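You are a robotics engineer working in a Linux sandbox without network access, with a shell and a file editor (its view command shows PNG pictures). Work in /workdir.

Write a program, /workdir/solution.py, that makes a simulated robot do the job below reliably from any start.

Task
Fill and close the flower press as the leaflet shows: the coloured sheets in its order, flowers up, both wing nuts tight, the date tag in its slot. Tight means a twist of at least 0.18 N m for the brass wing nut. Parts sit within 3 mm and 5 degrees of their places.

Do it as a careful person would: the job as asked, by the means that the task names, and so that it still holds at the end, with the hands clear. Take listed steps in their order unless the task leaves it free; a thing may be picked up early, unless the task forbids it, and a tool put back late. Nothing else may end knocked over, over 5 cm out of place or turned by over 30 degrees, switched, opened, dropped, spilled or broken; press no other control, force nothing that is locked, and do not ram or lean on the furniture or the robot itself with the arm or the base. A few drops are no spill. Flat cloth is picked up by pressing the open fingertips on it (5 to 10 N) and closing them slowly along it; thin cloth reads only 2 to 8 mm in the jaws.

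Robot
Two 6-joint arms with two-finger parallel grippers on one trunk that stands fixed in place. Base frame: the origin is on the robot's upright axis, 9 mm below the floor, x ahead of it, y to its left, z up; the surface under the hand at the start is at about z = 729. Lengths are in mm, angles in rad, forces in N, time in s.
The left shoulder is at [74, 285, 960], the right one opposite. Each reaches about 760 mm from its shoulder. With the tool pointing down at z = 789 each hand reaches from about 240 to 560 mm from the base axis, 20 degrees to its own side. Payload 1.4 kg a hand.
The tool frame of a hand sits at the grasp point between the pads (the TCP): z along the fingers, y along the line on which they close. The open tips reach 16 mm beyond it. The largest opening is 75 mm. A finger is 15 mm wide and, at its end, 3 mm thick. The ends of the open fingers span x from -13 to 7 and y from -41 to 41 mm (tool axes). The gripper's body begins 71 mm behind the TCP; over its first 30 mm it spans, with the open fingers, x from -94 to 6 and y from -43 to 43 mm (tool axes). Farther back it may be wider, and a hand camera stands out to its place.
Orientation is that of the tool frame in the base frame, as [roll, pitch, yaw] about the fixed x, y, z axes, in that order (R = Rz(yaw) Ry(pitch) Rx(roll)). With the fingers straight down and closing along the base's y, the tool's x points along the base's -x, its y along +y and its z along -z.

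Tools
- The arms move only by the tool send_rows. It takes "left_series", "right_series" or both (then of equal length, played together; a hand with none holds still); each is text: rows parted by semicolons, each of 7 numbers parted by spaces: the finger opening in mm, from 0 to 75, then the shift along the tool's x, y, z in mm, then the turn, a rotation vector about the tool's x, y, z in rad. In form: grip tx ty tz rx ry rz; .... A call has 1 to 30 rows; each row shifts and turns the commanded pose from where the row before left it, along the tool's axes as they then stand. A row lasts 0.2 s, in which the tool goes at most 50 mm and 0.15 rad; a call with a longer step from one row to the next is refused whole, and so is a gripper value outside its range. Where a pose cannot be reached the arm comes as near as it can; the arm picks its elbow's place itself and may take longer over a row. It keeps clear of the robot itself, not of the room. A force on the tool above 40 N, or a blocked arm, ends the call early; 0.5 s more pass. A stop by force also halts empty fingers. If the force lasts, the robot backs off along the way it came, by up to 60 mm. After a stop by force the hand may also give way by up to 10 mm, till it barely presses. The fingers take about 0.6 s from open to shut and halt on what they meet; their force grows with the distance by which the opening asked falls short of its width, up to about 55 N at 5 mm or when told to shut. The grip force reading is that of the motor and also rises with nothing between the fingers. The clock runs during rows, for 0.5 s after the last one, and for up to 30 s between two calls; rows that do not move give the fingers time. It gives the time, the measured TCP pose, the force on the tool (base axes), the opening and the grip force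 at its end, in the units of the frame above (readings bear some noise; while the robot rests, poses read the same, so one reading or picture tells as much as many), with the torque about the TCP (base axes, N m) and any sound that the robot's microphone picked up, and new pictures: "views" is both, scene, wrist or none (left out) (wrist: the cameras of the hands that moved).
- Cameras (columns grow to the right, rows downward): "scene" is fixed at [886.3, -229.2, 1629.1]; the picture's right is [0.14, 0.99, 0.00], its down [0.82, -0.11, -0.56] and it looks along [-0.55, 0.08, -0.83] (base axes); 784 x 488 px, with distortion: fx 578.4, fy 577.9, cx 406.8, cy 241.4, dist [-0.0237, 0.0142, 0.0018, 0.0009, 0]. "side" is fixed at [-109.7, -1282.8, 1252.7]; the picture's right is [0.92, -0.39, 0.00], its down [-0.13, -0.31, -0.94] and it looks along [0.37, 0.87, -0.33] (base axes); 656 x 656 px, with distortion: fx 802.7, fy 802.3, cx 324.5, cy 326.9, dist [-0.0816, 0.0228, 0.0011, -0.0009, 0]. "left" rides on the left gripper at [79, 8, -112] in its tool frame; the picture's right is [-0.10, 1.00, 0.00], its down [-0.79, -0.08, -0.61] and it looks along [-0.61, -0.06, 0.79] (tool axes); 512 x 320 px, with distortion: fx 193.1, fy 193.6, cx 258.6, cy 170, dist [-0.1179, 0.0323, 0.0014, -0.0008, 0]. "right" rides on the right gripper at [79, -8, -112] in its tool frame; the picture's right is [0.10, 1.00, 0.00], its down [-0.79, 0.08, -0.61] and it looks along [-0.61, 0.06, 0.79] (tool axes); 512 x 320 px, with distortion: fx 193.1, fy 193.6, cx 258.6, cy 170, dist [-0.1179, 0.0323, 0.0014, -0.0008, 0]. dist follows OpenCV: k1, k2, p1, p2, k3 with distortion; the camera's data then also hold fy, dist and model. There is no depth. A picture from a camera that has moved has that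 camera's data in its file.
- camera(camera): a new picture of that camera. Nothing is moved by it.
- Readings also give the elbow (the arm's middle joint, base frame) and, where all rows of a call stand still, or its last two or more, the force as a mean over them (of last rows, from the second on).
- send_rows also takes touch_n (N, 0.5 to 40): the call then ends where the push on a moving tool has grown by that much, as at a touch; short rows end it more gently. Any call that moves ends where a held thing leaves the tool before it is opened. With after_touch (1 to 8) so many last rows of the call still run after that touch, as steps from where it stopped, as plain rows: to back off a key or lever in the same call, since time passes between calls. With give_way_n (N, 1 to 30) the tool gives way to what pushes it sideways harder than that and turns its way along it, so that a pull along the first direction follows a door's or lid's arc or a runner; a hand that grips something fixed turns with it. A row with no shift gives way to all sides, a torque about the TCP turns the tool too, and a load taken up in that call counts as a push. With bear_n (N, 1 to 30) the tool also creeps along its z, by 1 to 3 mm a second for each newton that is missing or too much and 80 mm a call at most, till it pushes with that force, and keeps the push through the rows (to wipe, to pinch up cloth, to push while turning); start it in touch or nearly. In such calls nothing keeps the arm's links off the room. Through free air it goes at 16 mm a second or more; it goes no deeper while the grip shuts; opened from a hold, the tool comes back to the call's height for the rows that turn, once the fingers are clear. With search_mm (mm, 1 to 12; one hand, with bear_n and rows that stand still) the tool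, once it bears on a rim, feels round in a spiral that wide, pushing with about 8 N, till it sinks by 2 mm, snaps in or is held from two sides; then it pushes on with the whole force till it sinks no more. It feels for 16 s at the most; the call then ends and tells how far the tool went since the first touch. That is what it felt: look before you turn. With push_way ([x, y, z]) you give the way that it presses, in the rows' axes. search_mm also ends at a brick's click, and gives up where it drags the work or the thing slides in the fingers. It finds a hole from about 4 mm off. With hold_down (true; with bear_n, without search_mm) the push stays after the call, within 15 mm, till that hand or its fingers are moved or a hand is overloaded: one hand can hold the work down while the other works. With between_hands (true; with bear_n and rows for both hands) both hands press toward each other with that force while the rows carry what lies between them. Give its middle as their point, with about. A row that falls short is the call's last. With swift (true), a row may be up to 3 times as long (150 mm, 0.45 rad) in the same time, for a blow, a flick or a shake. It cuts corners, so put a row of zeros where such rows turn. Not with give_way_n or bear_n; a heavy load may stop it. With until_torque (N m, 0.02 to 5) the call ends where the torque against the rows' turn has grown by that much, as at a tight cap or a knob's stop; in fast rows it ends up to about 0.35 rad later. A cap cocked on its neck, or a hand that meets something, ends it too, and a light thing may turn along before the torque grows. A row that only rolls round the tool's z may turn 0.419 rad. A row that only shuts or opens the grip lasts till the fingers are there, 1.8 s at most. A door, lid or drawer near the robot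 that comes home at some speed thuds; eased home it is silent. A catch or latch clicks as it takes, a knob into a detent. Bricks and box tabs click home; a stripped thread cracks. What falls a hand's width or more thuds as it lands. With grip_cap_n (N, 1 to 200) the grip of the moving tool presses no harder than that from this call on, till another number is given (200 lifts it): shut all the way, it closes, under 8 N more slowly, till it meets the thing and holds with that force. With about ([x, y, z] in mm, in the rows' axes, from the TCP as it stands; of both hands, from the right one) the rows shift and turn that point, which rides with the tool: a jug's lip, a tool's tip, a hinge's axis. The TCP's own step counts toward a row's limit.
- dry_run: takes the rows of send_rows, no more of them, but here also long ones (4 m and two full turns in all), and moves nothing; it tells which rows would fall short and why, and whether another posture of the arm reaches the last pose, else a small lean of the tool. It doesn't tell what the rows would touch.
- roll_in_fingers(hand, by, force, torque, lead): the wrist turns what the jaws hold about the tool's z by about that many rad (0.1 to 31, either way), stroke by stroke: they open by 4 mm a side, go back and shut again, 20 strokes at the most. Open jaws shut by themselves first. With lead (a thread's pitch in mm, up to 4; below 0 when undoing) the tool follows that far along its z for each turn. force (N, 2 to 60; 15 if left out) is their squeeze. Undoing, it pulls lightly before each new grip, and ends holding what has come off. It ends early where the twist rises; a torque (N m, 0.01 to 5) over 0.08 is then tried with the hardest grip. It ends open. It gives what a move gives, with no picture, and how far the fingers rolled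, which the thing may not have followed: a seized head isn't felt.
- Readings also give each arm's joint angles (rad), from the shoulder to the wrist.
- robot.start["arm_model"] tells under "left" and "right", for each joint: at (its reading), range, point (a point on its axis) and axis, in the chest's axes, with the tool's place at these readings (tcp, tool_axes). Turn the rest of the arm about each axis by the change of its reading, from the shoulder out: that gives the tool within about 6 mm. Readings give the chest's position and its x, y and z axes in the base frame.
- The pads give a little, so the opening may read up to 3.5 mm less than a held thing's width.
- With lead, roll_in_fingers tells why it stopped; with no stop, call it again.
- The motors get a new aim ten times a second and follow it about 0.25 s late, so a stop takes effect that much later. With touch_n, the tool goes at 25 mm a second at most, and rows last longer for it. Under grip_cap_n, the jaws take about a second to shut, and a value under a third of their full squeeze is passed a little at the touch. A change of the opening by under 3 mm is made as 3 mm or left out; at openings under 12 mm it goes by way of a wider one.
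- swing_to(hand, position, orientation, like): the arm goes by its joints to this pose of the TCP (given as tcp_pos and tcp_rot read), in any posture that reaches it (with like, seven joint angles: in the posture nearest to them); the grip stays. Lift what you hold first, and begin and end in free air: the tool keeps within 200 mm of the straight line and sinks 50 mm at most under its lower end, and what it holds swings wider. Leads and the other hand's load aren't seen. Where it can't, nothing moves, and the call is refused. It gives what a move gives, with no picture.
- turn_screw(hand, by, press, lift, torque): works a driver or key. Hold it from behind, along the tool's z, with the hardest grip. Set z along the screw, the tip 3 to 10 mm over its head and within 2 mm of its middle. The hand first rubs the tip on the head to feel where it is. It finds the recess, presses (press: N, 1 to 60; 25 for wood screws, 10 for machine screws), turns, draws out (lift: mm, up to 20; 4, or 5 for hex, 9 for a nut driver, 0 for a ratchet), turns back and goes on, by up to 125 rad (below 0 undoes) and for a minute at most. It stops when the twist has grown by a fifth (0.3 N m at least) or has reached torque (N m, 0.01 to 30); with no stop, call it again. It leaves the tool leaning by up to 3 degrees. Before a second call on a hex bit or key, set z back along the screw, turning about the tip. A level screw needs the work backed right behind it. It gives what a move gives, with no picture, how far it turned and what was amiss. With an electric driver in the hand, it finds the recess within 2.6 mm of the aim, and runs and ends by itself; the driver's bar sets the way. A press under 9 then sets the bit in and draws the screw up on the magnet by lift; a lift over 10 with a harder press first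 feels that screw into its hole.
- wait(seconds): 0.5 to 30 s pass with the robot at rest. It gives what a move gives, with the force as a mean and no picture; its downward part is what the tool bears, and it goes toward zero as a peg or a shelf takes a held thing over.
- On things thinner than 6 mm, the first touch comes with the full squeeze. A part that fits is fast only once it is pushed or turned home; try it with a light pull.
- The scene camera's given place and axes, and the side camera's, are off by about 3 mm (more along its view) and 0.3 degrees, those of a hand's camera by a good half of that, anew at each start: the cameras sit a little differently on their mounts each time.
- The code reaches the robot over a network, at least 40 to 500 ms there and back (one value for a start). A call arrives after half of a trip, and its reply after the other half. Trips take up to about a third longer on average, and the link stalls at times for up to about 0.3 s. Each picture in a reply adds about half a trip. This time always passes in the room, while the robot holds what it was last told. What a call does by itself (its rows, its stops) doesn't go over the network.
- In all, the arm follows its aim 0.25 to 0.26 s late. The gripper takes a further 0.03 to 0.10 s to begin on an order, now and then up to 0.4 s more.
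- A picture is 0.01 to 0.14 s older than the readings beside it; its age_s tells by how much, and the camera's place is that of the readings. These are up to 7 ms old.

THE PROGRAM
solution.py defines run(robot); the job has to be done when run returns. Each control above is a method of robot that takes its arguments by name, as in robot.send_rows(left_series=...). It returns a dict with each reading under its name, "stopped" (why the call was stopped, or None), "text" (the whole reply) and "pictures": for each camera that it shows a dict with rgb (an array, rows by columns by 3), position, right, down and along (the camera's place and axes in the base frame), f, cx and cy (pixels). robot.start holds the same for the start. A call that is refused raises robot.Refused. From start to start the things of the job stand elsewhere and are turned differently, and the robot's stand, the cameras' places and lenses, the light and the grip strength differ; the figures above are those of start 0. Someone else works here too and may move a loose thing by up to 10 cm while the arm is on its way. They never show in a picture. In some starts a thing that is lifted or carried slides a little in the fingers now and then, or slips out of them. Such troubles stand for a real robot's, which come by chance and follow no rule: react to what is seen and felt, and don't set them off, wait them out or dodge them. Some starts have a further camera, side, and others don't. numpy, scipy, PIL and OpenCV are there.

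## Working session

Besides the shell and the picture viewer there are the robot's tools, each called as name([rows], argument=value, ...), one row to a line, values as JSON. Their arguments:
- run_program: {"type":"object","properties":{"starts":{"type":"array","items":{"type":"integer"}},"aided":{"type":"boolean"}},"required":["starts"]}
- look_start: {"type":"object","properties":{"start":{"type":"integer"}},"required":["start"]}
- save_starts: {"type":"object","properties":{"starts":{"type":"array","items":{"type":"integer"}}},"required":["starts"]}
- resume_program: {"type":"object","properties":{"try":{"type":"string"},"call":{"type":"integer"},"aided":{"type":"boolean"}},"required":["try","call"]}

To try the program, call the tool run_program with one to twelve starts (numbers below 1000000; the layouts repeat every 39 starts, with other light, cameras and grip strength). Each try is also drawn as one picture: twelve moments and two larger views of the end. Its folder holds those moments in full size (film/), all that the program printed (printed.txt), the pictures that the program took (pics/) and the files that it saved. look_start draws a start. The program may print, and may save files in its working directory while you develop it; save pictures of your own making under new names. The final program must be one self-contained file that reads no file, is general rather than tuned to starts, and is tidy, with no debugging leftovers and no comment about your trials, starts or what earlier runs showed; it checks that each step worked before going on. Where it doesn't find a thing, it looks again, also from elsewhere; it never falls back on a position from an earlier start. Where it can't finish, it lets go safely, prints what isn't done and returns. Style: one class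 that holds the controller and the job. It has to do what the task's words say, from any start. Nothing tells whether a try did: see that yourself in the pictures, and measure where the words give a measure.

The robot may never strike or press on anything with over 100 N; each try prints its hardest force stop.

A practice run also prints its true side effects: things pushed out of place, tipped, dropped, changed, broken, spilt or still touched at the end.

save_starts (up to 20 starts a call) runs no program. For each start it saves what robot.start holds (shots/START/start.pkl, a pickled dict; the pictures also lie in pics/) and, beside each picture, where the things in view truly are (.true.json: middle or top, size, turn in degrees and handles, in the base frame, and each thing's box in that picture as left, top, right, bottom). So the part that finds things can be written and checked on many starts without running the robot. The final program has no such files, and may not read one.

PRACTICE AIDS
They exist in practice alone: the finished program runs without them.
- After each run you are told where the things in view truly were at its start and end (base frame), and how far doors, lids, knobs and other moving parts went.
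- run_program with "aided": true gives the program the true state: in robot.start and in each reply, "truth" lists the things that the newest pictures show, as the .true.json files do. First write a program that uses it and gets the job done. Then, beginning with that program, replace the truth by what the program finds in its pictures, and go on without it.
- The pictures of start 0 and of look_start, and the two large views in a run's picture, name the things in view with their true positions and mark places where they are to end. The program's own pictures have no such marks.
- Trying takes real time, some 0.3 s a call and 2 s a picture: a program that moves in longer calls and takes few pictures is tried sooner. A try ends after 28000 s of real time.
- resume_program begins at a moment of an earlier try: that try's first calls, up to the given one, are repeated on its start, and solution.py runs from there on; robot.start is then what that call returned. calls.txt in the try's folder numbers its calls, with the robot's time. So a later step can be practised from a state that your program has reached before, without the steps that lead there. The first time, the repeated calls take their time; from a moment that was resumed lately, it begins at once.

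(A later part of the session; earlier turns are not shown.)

```bash
cd /workdir; ls; ls dev src; wc -l src/*; cat dev/build.sh; cat dev/hook.py
```

```text
__pycache__
dev
pics
runs
shots
solution.py
src
start0
v
dev:
_all.py
ba.py
ba2.py
boot.py
build.sh
crop.py
d.sh
ed.py
exp10.py
exp11.py
exp2.py
exp3.py
exp4.py
exp5.py
exp6.py
exp7.py
exp8.py
exp9.py
fing.py
fit0.py
geo0.py
hook.py
hyst.py
lag.py
lib.py
mont.py
notes.py
ov.py
plans.sh
rec.py
res.sh
short.py
sum.sh
survey.py
survey2.py
t1.py
t10.py
t11.py
t12.py
t13.py
t14.py
t15.py
t16.py
t17.py
t18.py
t19.py
t2.py
t20.py
t21.py
t22.py
t3.py
t4.py
t5.py
t6.py
t7.py
t8.py
t9.py
t_drag.py
t_drop.py
t_ins.py
t_land.py
t_land2.py
t_land3.py
t_leaf.py
t_mk.py
t_nut.py
t_nut2.py
t_nuts.py
t_plan.py
t_rec.py
t_stroke.py
t_tag.py
t_tray.py
t_watch.py
tagtest.py
trays.pkl
v004.pkl
x.py
x2.py
zz.py

src:
a_geom.py
b_vision.py
c_kit.py
d_ctrl.py
e_look.py
f_plan.py
g_job.py
z_run.py
  128 src/a_geom.py
  226 src/b_vision.py
  274 src/c_kit.py
  282 src/d_ctrl.py
  274 src/e_look.py
  208 src/f_plan.py
  319 src/g_job.py
    4 src/z_run.py
 1715 total
#!/bin/bash
cd /workdir
if [ "$1" = final ]; then cat src/[a-z]_*.py > solution.py; else cat src/[a-z]_*.py dev/rec.py "$@" > solution.py; fi
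python3 -m py_compile solution.py && wc -l solution.py
import os, functools
_out = open('dbg.txt', 'w')
def _P(s, *a): print('%d t%.0f' % (s.robot.n + getattr(s, 'n0', 0), s.reply.get('t', 0)), *a, file=_out, flush=True)
def _f(v): return '[' + ' '.join('%.1f' % x for x in v) + ']'
def _tool(T):
    y, l, p = Rotation.from_matrix(T[:3, :3]).as_euler('ZXY', degrees=True); return _f(np.r_[T[:3, 3], y, wrap(180 - p, 360), -l])
def _wrap(name, after=None, before=None):
    f = getattr(FlowerPress, name)
    def g(s, *a, **k):
        if before: before(s, *a, **k)
        try: r = f(s, *a, **k)
        except RuntimeError as e: _P(s, '!!', name, e); raise
        if after: after(s, r, *a, **k)
        return r
    setattr(FlowerPress, name, g)
def _state(s): return {k: v for k, v in vars(s).items() if k not in ('robot', 'reply', 'fixed', 'boxes')}
def _look(s, v, arm):
    _P(s, ' look', arm.name[0], _tool(v.tool), 'n%d %.2f' % (v.fit.found, v.fit.share), 'inn', _f(-v.fit.step[:3]), 'o%.1f' % arm.opening, 'F', _f(arm.force), 'tz%.2f' % arm.torque[2])
    pickle.dump((dict({k: x for k, x in vars(v).items() if k not in ('smooth', 'free')}, arm=arm.name, mount=arm.mount, hold=arm.hold), [(p.kind, p.colour, p.pose, p.state) for p in s.parts], s.stack_top), open('v%04d.pkl' % s.robot.n, 'wb'))
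def _save(s, *a, **k):
    _P(s, '=====', a[0] if isinstance(a[0], str) else 'tighten'); pickle.dump(_state(s), open('s%04d.pkl' % (s.robot.n + getattr(s, 'n0', 0)), 'wb'))
_wrap('look', _look)
_wrap('refit', lambda s, r, p, v, sp, wide=False: _P(s, '   refit' + 'W' * wide, p.name, _f(g6(p.pose)), 'n%d %.2f' % (p.fit.found, p.fit.share), 'step', _f(np.r_[p.fit.step[:3], np.degrees(p.fit.step[3:])])) if p.state != 'lost' or np.ndim(sp) > 1 or sp[3] != .2 else 0)
_wrap('advance', before=lambda s, p, *a: _save(s, p.name)); _wrap('tighten', before=_save)
_wrap('approach', before=lambda s, p: _P(s, 'approach', p.arm.name, p.part.name, _tool(p.part.pose @ p.grasp), p.opening, getattr(p, 'step', '')))
_wrap('insert', before=lambda s, p, seat: _P(s, 'insert', _tool(p.over @ p.grasp)))
_wrap('shift', before=lambda s, a, st, *x, **k: _P(s, '  shift', _f(st)))
_wrap('set_grip', lambda s, r, a, o, *x: _P(s, '  grip', o, a.opening, s.reply[a.name + '_grasp_force'], 'tz%.2f' % a.torque[2]), lambda s, a, o, *x: _P(s, '  pre-open', _tool(s.where(a)), 'F', _f(a.force), 'T', a.torque) if o else 0)
_wrap('is_seated', lambda s, r, _, p, *a: _P(s, 'seated', r, _f(g6(p.pose))))
_wrap('sink', lambda s, r, a, o, d: _P(s, '  sunk', r, _f(ends_off(a.held, o).ravel()), 'F', _f(a.force)), lambda s, a, o, d: _P(s, '  sink', a.held.name, d, _f(ends_off(a.held, o).ravel())))
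_wrap('find', before=lambda s, p, *a: _P(s, 'find', p.name))
_wrap('traces', lambda s, r, *a: _P(s, '  traces', *map(_f, r[:4])))
_wrap('recognise', lambda s, r, p, *a: _P(s, 'recognise', r, p.name, _f(g6(p.pose)), 'tilt %.0f' % np.degrees(tilt_of(p.pose))))

def _resume(robot, blob, n0):
    import base64, zlib
    s = FlowerPress.__new__(FlowerPress); vars(s).update(pickle.loads(zlib.decompress(base64.b64decode(blob))))
    s.robot, s.reply, s.fixed, s.boxes, s.n0 = robot, robot.start, tray_edges(), tray_boxes(), 0
    for p in s.parts: vars(p).update({**vars(p), **vars(new_part(p.kind, p.colour, p.pose, p.state))})
    if not hasattr(s, 'todo'): s.todo = list(LEAFLET_ORDER[sum(p.state == 'placed' for p in s.parts) - 1:])
    FlowerPress.survey = lambda s: None
    return s
```

```bash
cd /workdir; cat src/g_job.py
```

```text
    # ------------------------------------------------------------ handling

    def approach(self, plan):
        """Brings the fingers down to the planned grasp, following the part as the camera shows it."""
        arm, part, planned = plan.arm, plan.part, plan.part.pose
        view = self.travel(arm, raised(part.pose @ plan.grasp, 28), plan.opening)
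        for attempt in range(6):
            hidden = len(self.edges_of(view, part)) < 20
            there = hidden or self.follow(part, view, np.multiply(SLIDING, 0.03 if part.kind == "tag" else 0.2), SLIDING)
            if not there or norm(gap(part.pose, planned)[:3]) > 6:
                part.state = "lost"
                raise RuntimeError(f"the {part.name} isn't where it was")
            step = gap(part.pose @ plan.grasp, view.tool)
            if attempt and norm(step[:2]) < 0.8 + 0.3 * attempt:
                return self.shift(arm, (0, 0, step[2] - plan.press), 40)
            view = self.land(arm, raised(part.pose @ plan.grasp, min(part.high[2] + 9, 18)))
        raise RuntimeError(f"the {arm.name} hand doesn't settle over the {part.name}")

    def take(self, plan):
        arm, part = plan.arm, plan.part
        self.approach(plan)
        self.set_grip(arm, 0, GRIP_FORCE[part.kind])
        arm.held, arm.hold, arm.width, lay = part, plan.hold, min(plan.width, arm.opening + 2), part.pose
        arm.origin, part.state = (lay @ plan.grasp, corners_of(part)[:, 2].min()), "held"
        if arm.opening < 0.7 or (abs(arm.opening - plan.width) > min(4, 0.7 * plan.width) and not plan.rough):
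            self.release(arm, plan.opening)
            raise RuntimeError(f"the fingers didn't close on the {part.name} as they should")
        if not plan.rough:
            slid = gap(inv(self.look(arm).tool) @ lay, arm.hold)
            arm.hold = nudge(arm.hold, slid * (1, 0, 1, 0, 1, 0))
            self.shift(arm, (0, 0, 20), 50)
            self.watch(arm, self.look(arm))

    def release(self, arm, opening):
        self.part_with(arm)
        self.set_grip(arm, opening)
        self.shift(arm, (0, 0, 20), 60)

    def set_down(self, arm, frame):
        """Lowers the held part to a pose and lets go of it."""
        goal = frame @ inv(arm.hold)
        self.travel(arm, raised(goal, 25))
        view = self.land(arm, raised(goal, 12))
        self.shift(arm, (0, 0, gap(goal, view.tool)[2]), 30)
        self.release(arm, min(arm.opening + 10, 75))

    @staticmethod
    def lined_up(arm, tool, frame):
        """The tool pose near this one at which the held part has a pose; a slight tilt is let be."""
        step = gap(frame, tool @ arm.hold)
        step[3:5] *= norm(step[3:5]) > 0.025
        return nudge(tool @ arm.hold, step) @ inv(arm.hold)

    def press_shift(self, view):
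        """How the closed press sits in its cradle, where it has a little play."""
        for part in self.parts:
            if part.kind == "top" and part.state == "placed":
                self.refit(part, [view], np.multiply(SLIDING, 0.1))
                return flat(*part.pose[:2, 3], 0, wrap(yaw_of(part.pose), np.pi))
        return np.eye(4)

    def sink(self, arm, over, depth):
        """Lowers the held part to a depth under a pose. Returns whether it went most of the way."""
        for _ in range(2):
            self.shift(arm, (0, 0, -depth - ends_off(arm.held, over)[:, 2].max()), 7)
            self.watch(arm, self.look(arm))
            sunk = ends_off(arm.held, over)[:, 2].max() < -0.6 * depth
            if sunk or arm.force[2] > 7:
                break
        return sunk

    def insert(self, plan, seat):
        """Lines the held part up over the studs or the slot, lowers it there and lets go."""
        arm, part = plan.arm, plan.part
        depth = 6.5 if part.kind == "nut" else 8.5  # A nut stays clear of the thread while it may be drawn back.
        tool = self.lined_up(arm, plan.over @ plan.grasp, plan.over)
        view = self.travel(arm, raised(tool, 14))
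        self.watch(arm, view)
        over = self.press_shift(view) @ plan.over
        for attempt in range(14):
            tool = self.lined_up(arm, tool, over)
            askew = norm(gap(tool, plan.over @ plan.grasp)[3:]) > (0.15 if part.kind == "nut" else 0.35)
            if askew or self.margin(arm, raised(tool, 4), arm.opening) < 0 or not self.clear(raised(tool, -depth), arm.opening):
                break
            view = self.land(arm, raised(tool, 4.5))
            self.watch(arm, view)
            over = self.press_shift(view) @ plan.over
            if abs(ends_off(part, over)[:, :2]).max() < LEEWAY[part.kind] + 0.05 * attempt:
                if self.sink(arm, over, depth):
                    return self.lower(plan, seat)
                if part.kind == "tag" and arm.force[2] > 7:
                    # Seen edge on, the tag doesn't show how far it has slid down; the touch does.
                    arm.hold = inv(self.where(arm)) @ at_height(part.pose, min(part.pose[2, 3], over[2, 3]))
                self.shift(arm, (0, 0, 20), 40)
                self.watch(arm, self.look(arm))
        raise RuntimeError(f"the {part.name} doesn't go in")

    def lower(self, plan, seat):
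        """Leads the part on toward its seat as far as the fingers have room, and lets go."""
        arm, tool = plan.arm, self.where(plan.arm)
        drops = np.arange(gap(seat, plan.part.pose)[2], 0, 1.0)
        drop = next((z for z in drops if self.margin(arm, raised(tool, z), plan.opening) > 0
                     and all(self.clear(raised(tool, z - 1), gape) for gape in (arm.opening, plan.opening))), 0)
        arm.origin = None
        self.shift(arm, (0, 0, drop), 40)
        self.release(arm, plan.opening)

    def drag(self, plan):
        self.approach(plan)
        plan.part.state = "lost"
        self.shift(plan.arm, plan.step, 40)
        plan.part.pose = plan.over
        self.shift(plan.arm, (0, 0, 25), 60)

    def place(self, part, seat, views=()):
        """Counts a part as placed if it lies on its seat, and returns whether it does."""
        step = gap(part.pose, seat)
        askew = abs(wrap(yaw_of(part.pose), np.pi)) * (part.kind not in ("washer", "nut"))
        if norm(step[:2]) > 3 or abs(step[2]) > 3.5 or max(tilt_of(part.pose), askew) > rad(4):
            return False
        part.pose, part.state = flat(*seat[:3, 3], yaw_of(part.pose)), "placed"
        self.refit(part, views, np.multiply(SLIDING, 0.1))
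        return True

    def is_seated(self, view, part, seat):
        """Whether this view shows the part on its seat."""
        before = part.pose, part.state
        part.pose, part.state = flat(*seat[:3, 3], yaw_of(part.pose)), "held"
        plate = part.kind in PLATES
        spread = (1, 1, 2, 0.03, 0.03, 0.03) if plate else (0.6, 0.6, 2, 0.02, 0.02, 0.1)
        if not plate or PLATE_COLOURS[colour_on(view, part.pose, part.high[2]).argmax()] == part.colour:
            if self.refit(part, [view], spread) and self.place(part, seat, [view]):
                return True
        part.pose, part.state = before
        return False

    def recover(self, part, trouble):
        part.mishaps += 1
        if part.mishaps > 8:
            raise LookupError(trouble)
        print(f"Trying again: {trouble}.")
        self.let_go()

    def let_go(self):
        """Puts back what a hand still holds, unless it is already on the press."""
        for arm in self.arms:
            if arm.held and arm.origin is not None and arm.opening > 0.3 * arm.width:
                tool, level = arm.origin
                sunk = level - corners_of(arm.held, tool @ arm.hold)[:, 2].min()
                with suppress(RuntimeError):
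                    self.set_down(arm, raised(tool @ arm.hold, max(sunk, 0) + 0.5))
            if arm.held:
                points = np.vstack([corners_of(arm.held, arm.hold), hand_points(round(arm.opening))[0]])
                with suppress(RuntimeError):
                    self.shift(arm, (0, 0, min(0, 3 - self.room(carry(self.where(arm), points), most=150).min())), touch_n=4)
            if arm.held:
                with suppress(RuntimeError):
                    self.release(arm, min(arm.opening + 10, 75))

    # ------------------------------------------------------------ tightening

    def stroke(self, nut):
        """Takes a nut by its wings and turns it by up to half a turn. Returns the arm if it has got tight."""
        arm, grasp, first, last = self.plan_stroke(nut)
        nut.pose = flat(*nut.pose[:3, 3], first)
        self.travel(arm, raised(nut.pose @ grasp, 18), WINGS_OPEN)
        for _ in range(3):
            view = self.land(arm, nut.pose @ grasp)
            if norm(gap(nut.pose @ grasp, view.tool)[:3]) < 2:
                break
        if not self.refit(nut, [view], (0.1, 0.1, 0.5, 1e-3, 1e-3, 0.15)):
            raise RuntimeError("the nut isn't between the fingers")
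        self.set_grip(arm, 0)
        place, hold, stopped = nut.pose[:3, 3] - (0, 0, 1), inv(self.where(arm)) @ nut.pose, None
        aim = lambda yaw: nudge(self.reading_for(arm, flat(*place, yaw) @ grasp), arm.lead)
        try:
            if abs(arm.opening - 29.5) < 3:
                yaws = np.linspace(first, last, int((first - last) / 0.13) + 2)
                stopped = self.send(arm, [aim(yaw) for yaw in yaws[1:]], until_torque=0.15)
            yaw = first - wrap(first - yaw_of(self.where(arm) @ inv(grasp)) - 1) - 1
            while stopped and arm.torque[2] < TIGHT_READING and yaw > last:
                yaw -= 0.06
                self.go(arm, [aim(yaw)] * 3)
            sunk = THREAD_PITCH * (first - yaw) / (2 * np.pi)
            nut.pose = flat(*nut.pose[:3, 3] - (0, 0, sunk), yaw_of(self.where(arm) @ hold))
            return arm if stopped and arm.torque[2] >= TIGHT_READING else None
        finally:
            self.set_grip(arm, WINGS_OPEN)

    def tighten(self, nut):
        """Screws a nut down stroke by stroke, till it sits on its washer and bears the twist."""
        stud = flat(0, np.sign(nut.pose[1, 3]) * STUD_Y, THREAD_START)
        for _ in range(70):
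            self.install(nut, stud)
            try:
                arm = self.stroke(nut)
                if arm:
                    self.shift(arm, (0, 0, 20), 60)
                    if self.is_seated(self.look(arm), nut, at_height(nut.pose, self.stack_top + SIZES["washer"][2])):
                        return
            except RuntimeError as trouble:
                self.recover(nut, trouble)
                nut.state = "lost"
        raise LookupError("the nut doesn't get tight")

    # ------------------------------------------------------------ the job

    def survey(self):
        """Finds the tray, the true places of the hands and their cameras, and all parts."""
        pictures = self.robot.start["pictures"]
        for _ in range(3):
            tray, merit = max((find_tray(pictures[name], TABLE_HEIGHT) for name in self.fixed_cameras),
                              key=lambda found: found[1])
            if merit:
                break
            for arm in self.arms:
                self.park(arm)
            pictures = {name: self.robot.camera(camera=name)["pictures"][name] for name in self.fixed_cameras}
        else:
            raise LookupError("the tray is nowhere to be seen")
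        self.tray, views = tray, []
        self.parts = [new_part("base", "wood", np.eye(4), "placed"), new_part("tag", "red", flat(PEG_X, 0, 0))]
        self.parts += [new_part("washer", "brass", flat(PEG_X, y, 9)) for y in (55, -55)]
        overviews = [view_of(pictures[name]) for name in self.fixed_cameras]
        for view in overviews:
            view.pose = inv(tray) @ view.pose
            balance(view)
        self.parts += name_plates(overviews)
        for arm in self.arms[::-1]:
            own = []
            for x, y, z, yaw, grip in ((-60, 230, 190, 0, 75), (-30, 245, 125, 70, 40), (-70, 80, 125, 0, 10)):
                tools = [hand_down((x, y * arm.side, z), rad(yaw) * arm.side)]
                tools += [nudge(tools[0], k * (self.shoulder(arm) - tools[0][:3, 3])[:2]) for k in (0.1, 0.2, 0.3, -0.2)]
                own.append(self.travel(arm, max(tools, key=lambda tool: self.can_work(arm, tool, 75)), grip))
            if not own[-1].sure:
                raise RuntimeError(f"the {arm.name} camera doesn't show the tray")
            self.calibrate(arm, own)
            views += [view for view in own if view.sure]
        self.parts[4:] = name_plates(views)
        for part in self.parts[1:]:
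            if not self.refit(part, views, np.multiply(SLIDING, 0.003)):
                part.state = "lost"
        self.parts += [new_part("nut", "brass", np.eye(4), "lost") for _ in range(2)]
        for part in self.parts:
            if part.state == "lost":
                self.find(part, views)

    def advance(self, part, seat, mouth):
        """Takes a part one step nearer to its seat: into reach, upright, or onto the seat."""
        if part.state == "lost":
            self.find(part)
            on_thread = part.kind == "nut" and self.stack_top < part.pose[2, 3] < THREAD_START
            if self.place(part, at_height(seat, part.pose[2, 3]) if on_thread else seat):
                return
        plate = part.kind in PLATES
        plan = self.plan_fitting(part, seat, mouth, 3.9 if plate else 2 if part.kind == "nut" else np.inf)
        if part.kind == "nut" and not part.relaid and (part.mishaps or abs(part.pose[2, 3]) > 1):
            plan = None
        if not plan and plate:
            detour = self.plan_drag(part, seat, mouth)
            if detour:
                return self.drag(detour)
            plan = self.plan_fitting(part, seat, mouth)
        if not plan and not (part.relaid and tilt_of(part.pose) < 0.1):
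            detour = self.plan_relay(part, seat, mouth)
            if detour:
                self.take(detour)
                part.relaid = True
                return self.set_down(detour.arm, detour.over)
        plan = plan or self.plan_fitting(part, seat, mouth)
        if not plan:
            part.state, part.relaid = "lost", False
            raise RuntimeError(f"no hand can take the {part.name} as it lies")
        self.take(plan)
        self.insert(plan, seat)
        views = chain([self.look(plan.arm)], self.close_views(carry(seat, part.high * (0, 0, 1)), (60, 100), 2))
        any(self.is_seated(view, part, seat) for view in views)

    def install(self, part, seat, mouth=STUD_TOP):
        for _ in range(20):
            if part.state == "placed":
                return
            try:
                self.advance(part, seat, mouth)
            except RuntimeError as trouble:
                self.recover(part, trouble)
        raise LookupError(f"the {part.name} can't be put in its place")

    def do_step(self, name, y):
        """Does one of the leaflet's steps; a washer or a nut goes on the stud at y."""
        free = [part for part in self.parts if part.name == name and part.state != "placed"]
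        part = min(free, key=lambda p: p.pose[0, 3] if p.kind in PLATES else -p.pose[1, 3] * y)
        if part.kind in PLATES:
            self.install(part, flat(0, 0, self.stack_top))
            self.stack_top += part.high[2]
        elif part.kind == "washer":
            self.install(part, flat(0, y, self.stack_top))
        elif part.kind == "nut":
            # The second nut presses the stack further, so the first one is tried again after it.
            earlier = [nut for nut in self.parts if nut.kind == "nut" and nut.state == "placed"]
            self.install(part, flat(0, y, THREAD_START))
            for nut in [part] + earlier:
                self.tighten(nut)
        else:
            self.install(part, flat(0, 0, self.stack_top - SLOT_DEPTH), self.stack_top)

    def run(self):
        try:
            self.survey()
            while self.todo:
                self.do_step(self.todo[0], STUD_Y * (1 if len(self.todo) % 2 else -1))
                self.todo.pop(0)
        except (RuntimeError, LookupError, self.robot.Refused) as trouble:
            print(f"Stopped: {trouble}. Not done: {', '.join(self.todo)}.")
            self.let_go()
        for arm in self.arms:
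            with suppress(RuntimeError, LookupError):
                self.park(arm)
```

```bash
cd /workdir; cat src/f_plan.py; cat src/e_look.py
```

```text
    # ------------------------------------------------------------ planning

    @staticmethod
    def holds(part, rough):
        """Where a part can be held: cost, point, closing line, width, depths of the fingertips under
        the point, and the depth at which they are flush with the part's underside."""
        x_axis, y_axis, z_axis = part.pose[:3, :3].T
        half = part.high[2] / 2
        if part.kind in PLATES:
            holds = [(abs(y) / 30, (0, y, half), x_axis, 2 * part.high[0], (half + 5, half + 3, half), half)
                     for y in (0, 30, -30, 69, -69)]
        elif part.kind == "washer":
            holds = [(0, (0, 0, half), x_axis * np.cos(a) + y_axis * np.sin(a), 22, (4.5, half), half)
                     for a in rad(np.arange(0, 180, 30))] + [(6, (0, 0, half), z_axis, 3, (2,), None)] * rough
        elif part.kind == "tag":
            holds = [(0, (0, 0, 40), x_axis, 4, (10,), None), (3, (0, 0, 34), y_axis, 34, (8, 2), 2)]
        else:
            flush = carry(part.pose, WING_TIPS)[2] - corners_of(part)[:, 2].min()
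            holds = [(0, WING_TIPS, y_axis, 30.3, (7.5, 5, 3.5) if flush > 7 else (flush,), flush)]
            holds += [(1, (0, 0, 4.5), x_axis, 11.5, (3.5, 2, 0.5), None), (2, (0, 0, 4.5), z_axis, 9, (4.5, 3, 1.5), None),
                      (5, (0, 12, 11), x_axis, 2, (2.5, 1), None), (5, (0, -12, 11), x_axis, 2, (2.5, 1), None)] * rough
        return [(cost, carry(part.pose, point), *rest) for cost, point, *rest in holds]

    @staticmethod
    def attitudes(axis, slack):
        """Attitudes of the hand whose closing line is along an axis, or off it by multiples of the
        slack: (cost, yaw, pitch, lean), and the yaw and the lean that match the axis."""
        yaw, slope = np.arctan2(-axis[0], axis[1]), -np.arcsin(np.clip(axis[2], -1, 1))
        leans = [(4 * abs(k), slope + k * rad(0.75 * slack or 4.5)) for k in range(-2, 3) if abs(slope) < 0.7]
        leans += [(0.5, 0.0)] if 0.1 < abs(slope) < max(0.4, rad(2.2 * slack)) else []
        for pitch, (cost, lean), k in product((0, 12, -12, 24, -24, 34, -33, 44), leans, range(-2, 3) if slack else (0,)):
            yield (cost + (pitch / 20) ** 2 + 4 * lean ** 2 + 1.5 * k ** 2, yaw + k * rad(slack), rad(pitch), lean), yaw, slope

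    def grasps(self, part, most, rough):
        """Ways to take a part up to a cost, the handiest first, and shuffled the more the oftener it
        went wrong. Rough ones serve to lay it elsewhere: the fingers may turn it as they shut."""
        found = []
        for (cost, point, axis, width, unders, flush), side in product(self.holds(part, rough), (1, -1)):
            for (extra, *turn), yaw, slope in self.attitudes(side * axis, rough * (15 if width < 20 else 5)):
                settled = (yaw, turn[1], slope) if rough and width < 20 else turn
                if rough:
                    tilt = self.resting(part, inv(hand_down(point, *settled)) @ part.pose)[1]
                    extra += 8 * tilt if tilt < 0.7 and (unders[0] != flush or turn[1] < 0) else TWO_STEPS
                for k, play, aside in product(range(len(unders)), (14, 8), (0, 2.5, -2.5) if rough else (0,)):
                    found.append((cost + extra + 1.5 * k + (14 - play) / 2 + abs(aside),
                                  point, tuple(turn), settled, unders[k], aside, width, play, unders[k] == flush))
        found = sorted((grasp for grasp in found if grasp[0] <= most),
                       key=lambda grasp: grasp[0] + self.random.uniform(0, part.mishaps))
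        for _, point, turn, settled, under, aside, width, play, flush in found:
            tool, held = (grip_pose(point, *angles, under) @ pose((aside, 0, 0)) for angles in (turn, settled))
            yield SimpleNamespace(
                part=part, grasp=inv(part.pose) @ tool, hold=inv(held) @ part.pose, turn=turn, rough=rough,
                width=width, opening=min(width + play, 75), flush=flush, press=2 * (flush and under < 4.5))

    def can_work(self, arm, tool, opening):
        return (self.margin(arm, tool, opening) > 0.06 and self.margin(arm, raised(tool, 22), opening) > 0.04
                and self.way_out(arm, tool, opening) is not None)

    def picks(self, part, most=np.inf, rough=False):
        """The grasps up to a cost that a hand has room and reach for, as the part lies."""
        arms = sorted(self.arms, key=lambda arm: norm(self.shoulder(arm) - part.pose[:3, 3]))
        done = set()
        for plan in self.grasps(part, most, rough):
            tool = part.pose @ plan.grasp
            for arm in arms:
                if (arm.name, plan.turn) in done:
                    continue
                if self.margin(arm, tool, plan.opening) > 0.06:
                    if not all(self.clear(raised(tool, 2 * plan.flush), gape, part) for gape in (plan.opening, plan.width)):
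                        break
                    if self.can_work(arm, tool, plan.opening):
                        yield SimpleNamespace(arm=arm, **vars(plan))
                if rough:
                    done.add((arm.name, plan.turn))

    def plan_fitting(self, part, seat, mouth, most=np.inf):
        """A pick with which the same hand can bring the part down over its seat from the height
        of the mouth, or None."""
        if part.kind == "nut" and tilt_of(part.pose) > 0.1:
            return None
        if part.kind in ("washer", "nut"):
            turns = [flat(0, 0, 0, yaw) for yaw in rad(np.arange(0, 360, 30))]
        else:
            turns = [flat(0, 0, 0, yaw) for yaw in ((0, np.pi) if part.kind == "spacer" or tilt_of(part.pose) > 1 else (0,))]
        if part.kind in ("sheet", "spacer") and most == np.inf:
            turns += [pose(turn=(0, lean, 0)) for lean in (-0.08, 0.08)]
        for plan in self.picks(part, most):
            tools = [at_height(seat, mouth) @ turn @ plan.grasp for turn in turns]
            ease = lambda tool: (min(self.margin(plan.arm, tool, plan.opening), 0.3) - 5 * tilt_of(tool @ inv(plan.grasp))
                                 - 0.05 * norm(gap(tool, part.pose @ plan.grasp)[3:]))
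            for tool in sorted(tools, key=ease, reverse=True):
                if self.can_work(plan.arm, tool, plan.opening) and self.clear(raised(tool, -11), plan.opening, part):
                    plan.over = tool @ inv(plan.grasp)
                    return plan
        return None

    @contextmanager
    def supposing(self, part, frame):
        before, part.pose = part.pose, frame
        try:
            yield
        finally:
            part.pose = before

    def free_spots(self, arm, part):
        """Bare places on the tray, or on the rails for a plate; those in easy reach first."""
        if part.kind in PLATES:
            spots, around = product(range(-123, 148, 30), (RACK_Y, -RACK_Y), (RAIL_TOP,)), ((-40, -95, 3), (40, 95, 3))
        else:
            spots = product(range(-130, 131, 50), np.outer((RACK_Y, 150, 115), (1, -1)).flat, (0,))
            around = (-28, -28, 7), (28, 28, 12)
        spots = [spot for spot in np.array(list(spots), float) if self.room(spot + box_points(*around, 4), part).min() > 2]
        return sorted(spots, key=lambda spot: abs(norm((spot - self.shoulder(arm))[:2]) - 340) - 0.2 * arm.side * spot[1])[:3]

    @staticmethod
    def resting(part, hold):
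        """The hand's pitch at which a part so held is the most upright and level (the tag: the
        flattest), and by how much it is off then."""
        pitches = rad(np.arange(-34, 47, 2))
        ups = -np.c_[np.sin(pitches), 0 * pitches, np.cos(pitches)] @ hold[:3, :3]
        tilts = np.arccos(np.clip(abs(ups[:, 0]) if part.kind == "tag" else ups[:, 2], -1, 1))
        best = np.argmin(tilts + 0.5 * abs(ups[:, 1]) + 0.1 * abs(pitches))
        return pitches[best], tilts[best]

    def plan_relay(self, part, seat, mouth, most=np.inf):
        """A pick and a pose in easy reach from which the part can then be fitted, or else be stood
        up next; or None."""
        for plan in islice(self.picks(part, most, rough=True), 8):
            pitch, tilt = self.resting(part, plan.hold)
            turns = [hand_down((0, 0, 0), rad(yaw), pitch) @ plan.hold for yaw in (0, 30, -30, 60, -60, 90, -90)]
            if part.kind in PLATES:
                turns = [nudge(turns[0], (0, 0, 0, 0, 0, yaw - yaw_of(turns[0]))) for yaw in (0, np.pi)]
            for spot, turn in product(self.free_spots(plan.arm, part), turns):
                frame = pose(spot, turn[:3, :3]) @ pose(-(part.low + part.high) / 2)
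                plan.over = raised(frame, spot[2] + 1.5 - corners_of(part, frame)[:, 2].min())
                tool = plan.over @ inv(plan.hold)
                if self.can_work(plan.arm, tool, plan.opening) and self.clear(tool, plan.opening, part):
                    if tilt > 0.7 and part.kind in ("nut", "washer"):
                        hinge = np.cross((0, 0, 1), frame[:3, 2])
                        frame = nudge(frame, np.r_[0, 0, 0, hinge * max(1.66 - tilt, 0) / max(norm(hinge), 0.1)])
                    with self.supposing(part, raised(frame, spot[2] - corners_of(part, frame)[:, 2].min())):
                        if self.plan_fitting(part, seat, mouth) if part.kind == "tag" and tilt < 0.2 else (
                                tilt < 0.7 or part.kind != "nut" or self.plan_relay(part, seat, mouth, TWO_STEPS / 2)):
                            return plan
        return None

    def drag_length(self, part, way, seat, mouth):
        """How far a plate is to slide along its rails to be easy to take, or else can slide."""
        ahead = box_points((0, part.low[1], 1), (10 + part.high[2] / 2, part.high[1], 1), 4) * (way, 1, 1)
        length = 0
        while length < 220:
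            frame = nudge(part.pose, (way * (length + 4), 0))
            level = flat(*frame[:3, 3], wrap(yaw_of(frame), np.pi))
            if self.room(carry(level, ahead + (way * part.high[0], 0, 0)), part).min() < 0.5 or not self.borne(part, frame, 8 * way):
                break
            length += 4
            with self.supposing(part, nudge(frame, (-12 * way, 0))):
                if length % 20 == 0 and self.plan_fitting(part, seat, mouth, 2):
                    break
        return length

    def borne(self, part, frame, x):
        """Whether a plate at this pose has a support on both sides, so far ahead of its middle."""
        line = carry(nudge(frame, (x, 0)), box_points((0, part.low[1], 0), (0, part.high[1], 0), 4))
        return all(half.min() < 1 for half in np.array_split(self.room(line, part), 2))

    def plan_drag(self, part, seat, mouth):
        """A way to slide a plate into reach with the shut fingers, or None. They hook behind its edge
        or, where that is too far, rest on its face, which takes it along only a short way."""
        way = 1 if carry(self.tray, part.pose[:3, 3])[0] < BEAM[1, 0] + 120 else -1
        most, face = self.drag_length(part, way, seat, mouth), carry(part.pose, (0, 0, part.high[2]))
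        sideways = [(tilt, side * roll) for roll, tilt, side in product((90, 82), (15, 30, 40, 46, 52), (1, -1))]
        slants = [(True, *slant) for slant in sideways]
        slants += [(False, *slant) for slant in [(30, 0), (-24, 0), (-34, 0), (0, 90)] + sideways]
        for length, (hooked, tilt, roll), arm in product([n for n in (most, most / 2) if n >= 8], slants, self.arms):
            if hooked:
                slack, yaw = 3 + 4 * np.tan(rad(tilt + 11)), 0
                point = face - (way * (part.high[0] / max(abs(part.pose[0, 0]), 0.3) + slack), 0, 4)
            else:
                slack, yaw = 8, np.arctan2(*(face - self.shoulder(arm))[1::-1])
                point, length = face + (15 * way, 0, 0), min(length, 24)
            tool = hand_down(point, yaw, rad(tilt)) @ pose(turn=(0, 0, rad(roll)))
            points = carry(tool, hand_points(0)[0])
            tool = nudge(tool, point - points[points[:, 2] < points[:, 2].min() + 0.1].mean(0))
            step = np.array([way * (length + slack + 4), 0, 0])
            if all(self.can_work(arm, t, 0) and self.clear(t, 0, part) for t in (tool, nudge(tool, step))):
                return SimpleNamespace(arm=arm, part=part, grasp=inv(part.pose) @ tool, opening=0, press=3 * (not hooked),
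                                       step=step, over=nudge(part.pose, (way * length, 0)))
        return None

    def plan_stroke(self, nut):
        """An arm, its grasp on the nut's wing tips, and the nut's yaw before and after a stroke. Pitched
        by 12 degrees, the wrist stays over the stud; where that is too far out, the hand leans and
        makes shorter strokes."""
        found = []
        for arm, pitch, lean, twin in product(self.arms, (12, 24, 34, 44), (0, 6, -6, 12, -12, 18, -18), (-1, 0, 1)):
            grasp = grip_pose(WING_TIPS, 0, rad(pitch), rad(lean), 7.5 - abs(lean) / 6)
            yaws = wrap(yaw_of(nut.pose), np.pi) + twin * np.pi - rad(np.arange(0, 181, 10))
            reaches = lambda tool: min(self.margin(arm, raised(tool, z), WINGS_OPEN) for z in (0, 20)) > 0.04
            tools = list(takewhile(reaches, (flat(*nut.pose[:3, 3], yaw) @ grasp for yaw in yaws)))
            if len(tools) > 2:
                merit = np.log(len(tools) - 1) - (pitch - 12) / 60 - (lean / 16) ** 2 - abs(lean) / 40 - arm.parked / 2
                found.append((merit, tools, arm, grasp, yaws[0], yaws[len(tools) - 1]))
        for _, tools, arm, *stroke in sorted(found, key=lambda plan: -plan[0]):
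            if all(self.clear(tool, WINGS_OPEN, nut) and self.way_out(arm, tool, WINGS_OPEN) for tool in tools):
                return arm, *stroke
        raise RuntimeError("no hand can turn the nut")

    # ------------------------------------------------------------ looking

    def in_view(self, view, edges, but=None):
        """Those of the edges that nothing hides."""
        for frame, box in ((np.eye(4), TAG_HOLDER), (inv(self.tray) @ self.chest, BEAM + [[-6], [6]])):
            edges = edges[~hidden_by(view.pose[:3, 3], edges[:, :3], frame, *box)]
        for part in self.parts:
            if part is not but and part.state != "lost" and len(edges):
                margin = (3, 3, 2) if part.state == "held" else (5, 2, 0) if part.state == "placed" else (2, 2, 0)
                edges = edges[~hidden_by(view.pose[:3, 3], edges[:, :3], part.pose,
                                         part.low - margin + (0, 0, 0.3), part.high + margin)]
        return edges

    def edges_of(self, view, part):
        if len(part.edges):
            return self.in_view(view, carry_edges(part.pose, part.edges), part)
        return self.in_view(view, outline(view, part.pose, part.pieces, part.colour), part)

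    def landmarks(self, view):
        still = [part for part in self.parts if part.state in ("loose", "placed") and len(part.edges)]
        return [(view, np.vstack([self.in_view(view, self.fixed)] + [self.edges_of(view, part) for part in still]))]

    def place_view(self, arm, view):
< truncated lines 233-236 >
...se = view.tool @ arm.hold

    def look(self, arm):
        """Takes a picture with a hand's camera and corrects the hand's pose by it."""
        view = view_of(self.robot.camera(camera=arm.name)["pictures"][arm.name])
        arm.read, view.opening = view.pose @ inv(arm.told_mount), arm.opening
        self.place_view(arm, view)
        blank_hand(view, view.tool, arm.opening, 7 if arm.mount is arm.told_mount else 2)
        arm.grey = balance(view, self.in_view(view, bare_tray()), arm.grey)
        terms = self.error_map(arm, arm.joints)
        doubt = terms @ arm.doubt @ terms.T
        sights, pivot = self.landmarks(view), view.tool[:3, 3]
        fit = fit_edges(sights, pivot, 9 * doubt)
        if fit.share < 0.8:
            wide = doubt + np.diag([3, 3, 3, 0.015, 0.015, 0.015]) ** 2
            start = best_start(sights, pivot, self.random.multivariate_normal(np.zeros(6), wide, 8000), 60)
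            other = fit_edges(sights, pivot, 9 * wide, (10, 6, 4, 2.5, 2, 2), start)
            fit = other if other.share > fit.share + 0.15 else fit
        view.fit, view.sure = fit, fit.share > 0.65 and fit.found > 30
        if view.sure:
            noise = fit.covariance + np.diag([0.1, 0.1, 0.15, 0.001, 0.001, 0.0005]) ** 2
            gain = arm.doubt @ terms.T @ inv(doubt + noise)
            arm.error = arm.error + gain @ gap(inv(fit.motion) @ view.tool, view.tool)
            arm.doubt = arm.doubt - gain @ terms @ arm.doubt
            self.place_view(arm, view)
        return view

    def overviews(self):
        """Views of the fixed cameras, with the arms out of the way."""
        for arm in self.arms:
            self.park(arm)
        for name in self.fixed_cameras:
            view = view_of(self.robot.camera(camera=name)["pictures"][name])
            view.pose = inv(self.tray) @ view.pose
            balance(view)
            fit = fit_edges(self.landmarks(view), np.zeros(3), (5, 5, 5, 0.005, 0.005, 0.005))
            view.pose = inv(fit.motion) @ view.pose
            yield view

    def calibrate(self, arm, views):
        """Finds how the camera sits on the hand from the fingers' outline."""
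        sights = [(SimpleNamespace(**{**vars(view), "pose": arm.mount, "free": np.ones_like(view.free)}),
                   finger_edges(view.opening)) for view in views]
        fit = fit_edges(sights, np.zeros(3), (2, 2, 2, 1e-4, 1e-4, 1e-4), (8, 6, 4, 2.5, 2, 2))
        if fit.share < 0.3:
            raise RuntimeError(f"the {arm.name} camera doesn't show its fingers")
        arm.mount = inv(fit.motion) @ arm.mount
        arm.error[6:9] += fit.step[:3]

    def refit(self, part, views, spread, wide=False):
        """Moves a part onto its edges in the views, if enough of them are there. Returns their
        share, or else 0."""
        before, start = part.pose, np.zeros(6)
        spread = np.diag(np.square(spread)) if np.ndim(spread) == 1 else spread
        for reaches in ((5, 3.5, 2.5, 2), (2, 2))[:2 if wide else 1]:
            sights, pivot = [(view, self.edges_of(view, part)) for view in views], middle_of(part)
            if wide and part.pose is before:
                start = best_start(sights, pivot, self.random.multivariate_normal(start, spread, 4000), 40)
            fit, start = fit_edges(sights, pivot, spread, reaches, start), np.zeros(6)
            part.pose = fit.motion @ part.pose
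        part.fit = fit
        if fit.share > (0.36 if part.colour == "brass" else 0.6) and fit.found > 8:
            return fit.share
        part.pose = before
        return 0

    def follow(self, part, view, steady, loose):
        """Refits a part within the steady spread, or within the loose one where that fits far better."""
        expected, found = part.pose, []
        for spread, handicap in ((steady, 0), (loose, 0.3 if part.kind == "tag" else 0.12)):
            part.pose = expected
            found.append((self.refit(part, [view], spread, wide=handicap > 0) - handicap, part.pose))
        share, part.pose = max(found, key=lambda fit: fit[0])
        return share > 0

    def watch(self, arm, view):
        """Checks that the hand still has its part, and follows the part if it has slid in the fingers."""
        part, axes = arm.held, np.kron(np.eye(2), view.tool[:3, :3])
        if arm.opening < 0.3 * arm.width:
            raise RuntimeError(f"the {part.name} slipped out of the fingers")
        axes[:3, 3:] = np.cross(view.tool[:3, :3].T, middle_of(part) - carry(view.tool, (0, 0, 10))).T
        spread = lambda *sizes: axes @ np.diag(np.square(sizes)) @ axes.T
        if part.kind == "tag":
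            there = self.refit(part, [view], spread(2.5, 0.05, 0.01, 0.001, 0.01, 0.002), wide=True)
        else:
            loose = (2.5, 0.6, 2.5, 0.15, 0.2, 0.05) if part.kind == "nut" else (4, 0.4, 4, 0.02, 0.15, 0.02)
            there = self.follow(part, view, spread(0.12, 0.2, 0.15, 0.003, 0.01, 0.01), spread(*loose))
        if not there:
            raise RuntimeError(f"the {part.name} doesn't lie in the fingers as it should")
        arm.hold = inv(view.tool) @ part.pose

    # ------------------------------------------------------------ finding the parts

    def marks(self, view, part):
        """How much each pixel speaks for the part, from -1 to 1; 0 where known things could mislead."""
        rest = SimpleNamespace(**{**vars(view), "free": view.free.copy()})
        for other in sorted(self.parts, key=lambda other: other.pose[2, 3]):
            if other is part or other.state == "lost":
                continue
            if other.colour == part.colour:
                blank(rest, corners_of(other), 1)
            elif len(other.edges):
                if part.kind not in PLATES:
                    blank(rest, corners_of(other), 4)
                if part.kind in PLATES or other.colour == "wood":
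                    face = box_points(other.high * (-1, -1, 1) + (4, 4, 0), other.high - (4, 4, 0), 20)
                    cv2.fillConvexPoly(rest.free, hull_of(view, carry(other.pose, face)), 1)
        for box in self.boxes[self.boxes[:, 1, 2] > RAIL_TOP]:
            blank(rest, box_points(*box, 99), 1)
        pixels = np.indices(view.free.shape)[::-1].reshape(2, -1).T
        over_table = on_level(view, pixels, TABLE)[:, 0].reshape(view.free.shape) > TABLE_NEAR + 2
        alike = brassiness(view.smooth) if part.colour == "brass" else likeness(view.smooth, part.colour)
        return (2 * alike - 1) * rest.free * view.free * over_table

    def traces(self, view, part):
        """Places on the table that show the part's colour over about its size, the likeliest first."""
        count, labels, stats, centres = cv2.connectedComponentsWithStats((self.marks(view, part) > 0).astype(np.uint8))
        pure = likeness(view.smooth, part.colour, 0.85 if part.colour == "brass" else 0.55) > 0.7
        found = []
        for area, centre, core in list(zip(stats[:, cv2.CC_STAT_AREA], centres, np.bincount(labels[pure], minlength=count)))[1:]:
            if area < 6 or core < 0.1 * area:
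                continue
            ray = np.linspace(*(on_level(view, centre, z)[0] for z in (STUD_TOP, TABLE)), 50)
            size = area * (norm(ray[-10] - view.pose[:3, 3]) / view.focal[0]) ** 2 / np.sort(SIZES[part.kind])[1:].prod()
            place = ray[np.argmax(self.room(ray, part) < 5)]
            on_leaflet = place[2] > 5 and carry(inv(LEAFLET), place)[0] > -6
            if 0.08 < size < 4 and min(box_distance(place, *area) for area in WORK_AREAS) < 0 and not on_leaflet:
                found.append((abs(np.log(size / 0.7)) - 3 * core / area, place))
        return [place for _, place in sorted(found, key=lambda trace: trace[0])]

    def viewpoints(self, place, distances, count):
        """An arm and some poses of it, well apart, from which its camera sees a place."""
        for arm in sorted(self.arms, key=lambda arm: norm(self.shoulder(arm) - place)):
            options = [(z / 40 + abs(pitch) / 25 + abs(y) / 50 + x / 100 + self.random.uniform(0, 0.8),
                        hand_down(place, rad(yaw), rad(pitch)) @ pose((-x, -y, -z)))
                       for yaw, pitch, (x, y), z in product(range(-120, 121, 30), (0, 25, -25, 45),
                                                            ((10, 0), (40, 60), (40, -60)), distances)]
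            way = lambda tool: (tool @ arm.mount)[:3, 3] - place
            apart = lambda a, b: min(norm(way(a) / norm(way(a)) - way(b) / norm(way(b))), 0.7)
            chosen = []
            for _ in range(count):
                options.sort(key=lambda option: option[0] - sum(8 * apart(option[1], tool) for tool in chosen))
                chosen += islice((tool for _, tool in options if tool[2, 3] > place[2] + 40 and self.can_work(arm, tool, 75)
                                  and self.clear(raised(tool, -8), 75)
                                  and len(self.in_view(SimpleNamespace(pose=tool @ arm.mount), place[None]))), 1)
            if chosen:
                return arm, chosen
        return None, []

    def silhouette_poses(self, part, views, place):
        """Poses near a place at which the part covers its colour in the views, and a measure of that."""
        size, centred = norm(part.high - part.low), pose(-(part.low + part.high) / 2)
        windows = [window(view, self.marks(view, part), place, size) for view in views]
        score = lambda frame: np.mean([covered(*seen, frame, part.pieces) for seen in windows])
        turns = [turn for turn in Rotation.random(1200, random_state=0).as_matrix() if part.kind not in PLATES or turn[2, 2] > 0.6]
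        frames = []
        for _ in range(2):
            level = [flat(*place, yaw) @ centred for yaw in rad(np.arange(0, 180, 10))]
            for frame in [max(level, key=score)] + sorted((pose(place, turn) @ centred for turn in turns), key=score)[-5:]:
                best, spread = score(frame), np.r_[[size / 10] * 3, [0.25 * (tilt_of(frame) > 0.01)] * 2, 0.25]
                for scale in np.geomspace(1, 0.1, 200):
                    other = nudge(frame @ inv(centred), self.random.normal(0, spread * scale)) @ centred
                    best, frame = max((best, frame), (score(other), other), key=lambda guess: guess[0])
                frames.append(frame)
            place = (max(frames, key=score) @ inv(centred))[:3, 3]
        return frames, score

    def recognise(self, part, views, place):
        """Finds the part's pose near a place, first by its silhouette and then by its edges."""
        before, found = part.pose, []
        frames, score = self.silhouette_poses(part, views, place)
        flip = about((part.low + part.high) / 2, (0, 0, 0, np.pi, 0, 0))
        for part.pose in frames + [frame @ flip for frame in frames if part.kind == "tag"]:
            if part.kind not in PLATES:
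                self.ground(part, views)
            level = tilt_of(part.pose) < 0.01
            spread = np.r_[3, 3, 3 if part.kind in PLATES else 0.7, [0.01 if level else 0.2] * 2, 0.2]
            if [self.refit(part, views, spread) for _ in range(2)][-1] and self.ground(part, views):
                share = self.refit(part, views, spread * (1, 1, 0.1, 1, 1, 1) * 0.6)
                found.append((np.sqrt(share) * score(part.pose) * (1.1 if level else 1), part.pose))
        merit, frame = max(found, key=lambda guess: guess[0], default=(0, before))
        if merit < 15:
            part.pose = before
            return False
        if part.kind in PLATES + ("washer",) and frame[2, 2] < 0:
            frame = frame @ flip
        part.pose = min((frame, frame @ flat(0, 0, 0, np.pi)), key=lambda twin: norm(gap(twin, before)[3:]))
        part.state = "loose"
        self.bed(part, views)
        return True

    def ground(self, part, views):
        """Slides a part along the line of sight till it touches something. Returns whether it does."""
        away = middle_of(part) - np.mean([view.pose[:3, 3] for view in views], 0)
        for slide in np.arange(-4, 7, 0.5):
            frame = nudge(part.pose, away / norm(away) * slide)
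            room = self.room(carry(frame, part.skin), part).min()
            if room < 0.2:
                part.pose = frame if slide > -4 else part.pose
                return room > -3.5
        return False

    def bed(self, part, views):
        """Sets a part that lies about level exactly onto what bears it."""
        level = flat(*part.pose[:3, 3], yaw_of(part.pose))
        foot = carry(level, box_points(*np.outer((-0.7, 0.7), part.pieces[0].max(0) * (1, 1, 0)), 4))
        drop = next((z for z in np.arange(3, -3, -0.1) if self.room(foot + (0, 0, z), part).min() <= 0), 3)
        if drop < 3 and tilt_of(part.pose) < (0.03 if part.kind in PLATES else 0.12):
            part.pose = raised(level, drop)
            self.refit(part, views, SLIDING)

    def close_views(self, place, distances, count):
        arm, tools = self.viewpoints(place, distances, count)
        for tool in tools:
            with suppress(RuntimeError):
                yield self.travel(arm, tool, 75)

    def examine(self, part, place):
        """Looks for a part at a place from two sides, and from a third unless it is seen to lie
        level. Returns the nearest place that shows its colour."""
        sides = self.close_views(place, (90, 130) if part.kind in PLATES else (45, 80, 120), 3)
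        views = list(islice(sides, 2))
        for more in chain([[]], ([view] for view in sides)):
            views += more
            traces = [trace for view in views for trace in self.traces(view, part)]
            trace = min(traces, key=lambda trace: norm(trace - place), default=place)
            if not traces or norm(trace - place) > 50 or (self.recognise(part, views, trace) and tilt_of(part.pose) < 0.01):
                break
        return trace

    def find(self, part, views=()):
        """Looks for a part where these views hint at it, or else at its last place; then everywhere."""
        part.state, tried = "lost", []
        places = (np.array([x, y, 10.0]) for x, y in product((-140, 110), (-130, -270, 130, 270)))
        everywhere = (view for place in places for view in self.close_views(place, (110, 150), 2))
        hints = (place for view in chain(views, self.overviews(), everywhere) for place in self.traces(view, part)[:3])
        fall = np.linspace(middle_of(part), np.r_[middle_of(part)[:2], TABLE], 60)
        for place in chain([] if views else [fall[np.argmax(self.room(fall) < 5)]], hints):
            for _ in range(3):
                if sum(weight for other, weight in tried if norm(place - other) < 15) >= 1:
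                    break
                trace = self.examine(part, place)
                if part.state != "lost":
                    return
                tried.append((place, 0.4 if 0 < norm(trace - place) < 15 else 1))
                place = trace
        raise LookupError(f"the {part.name} is nowhere to be seen")
```

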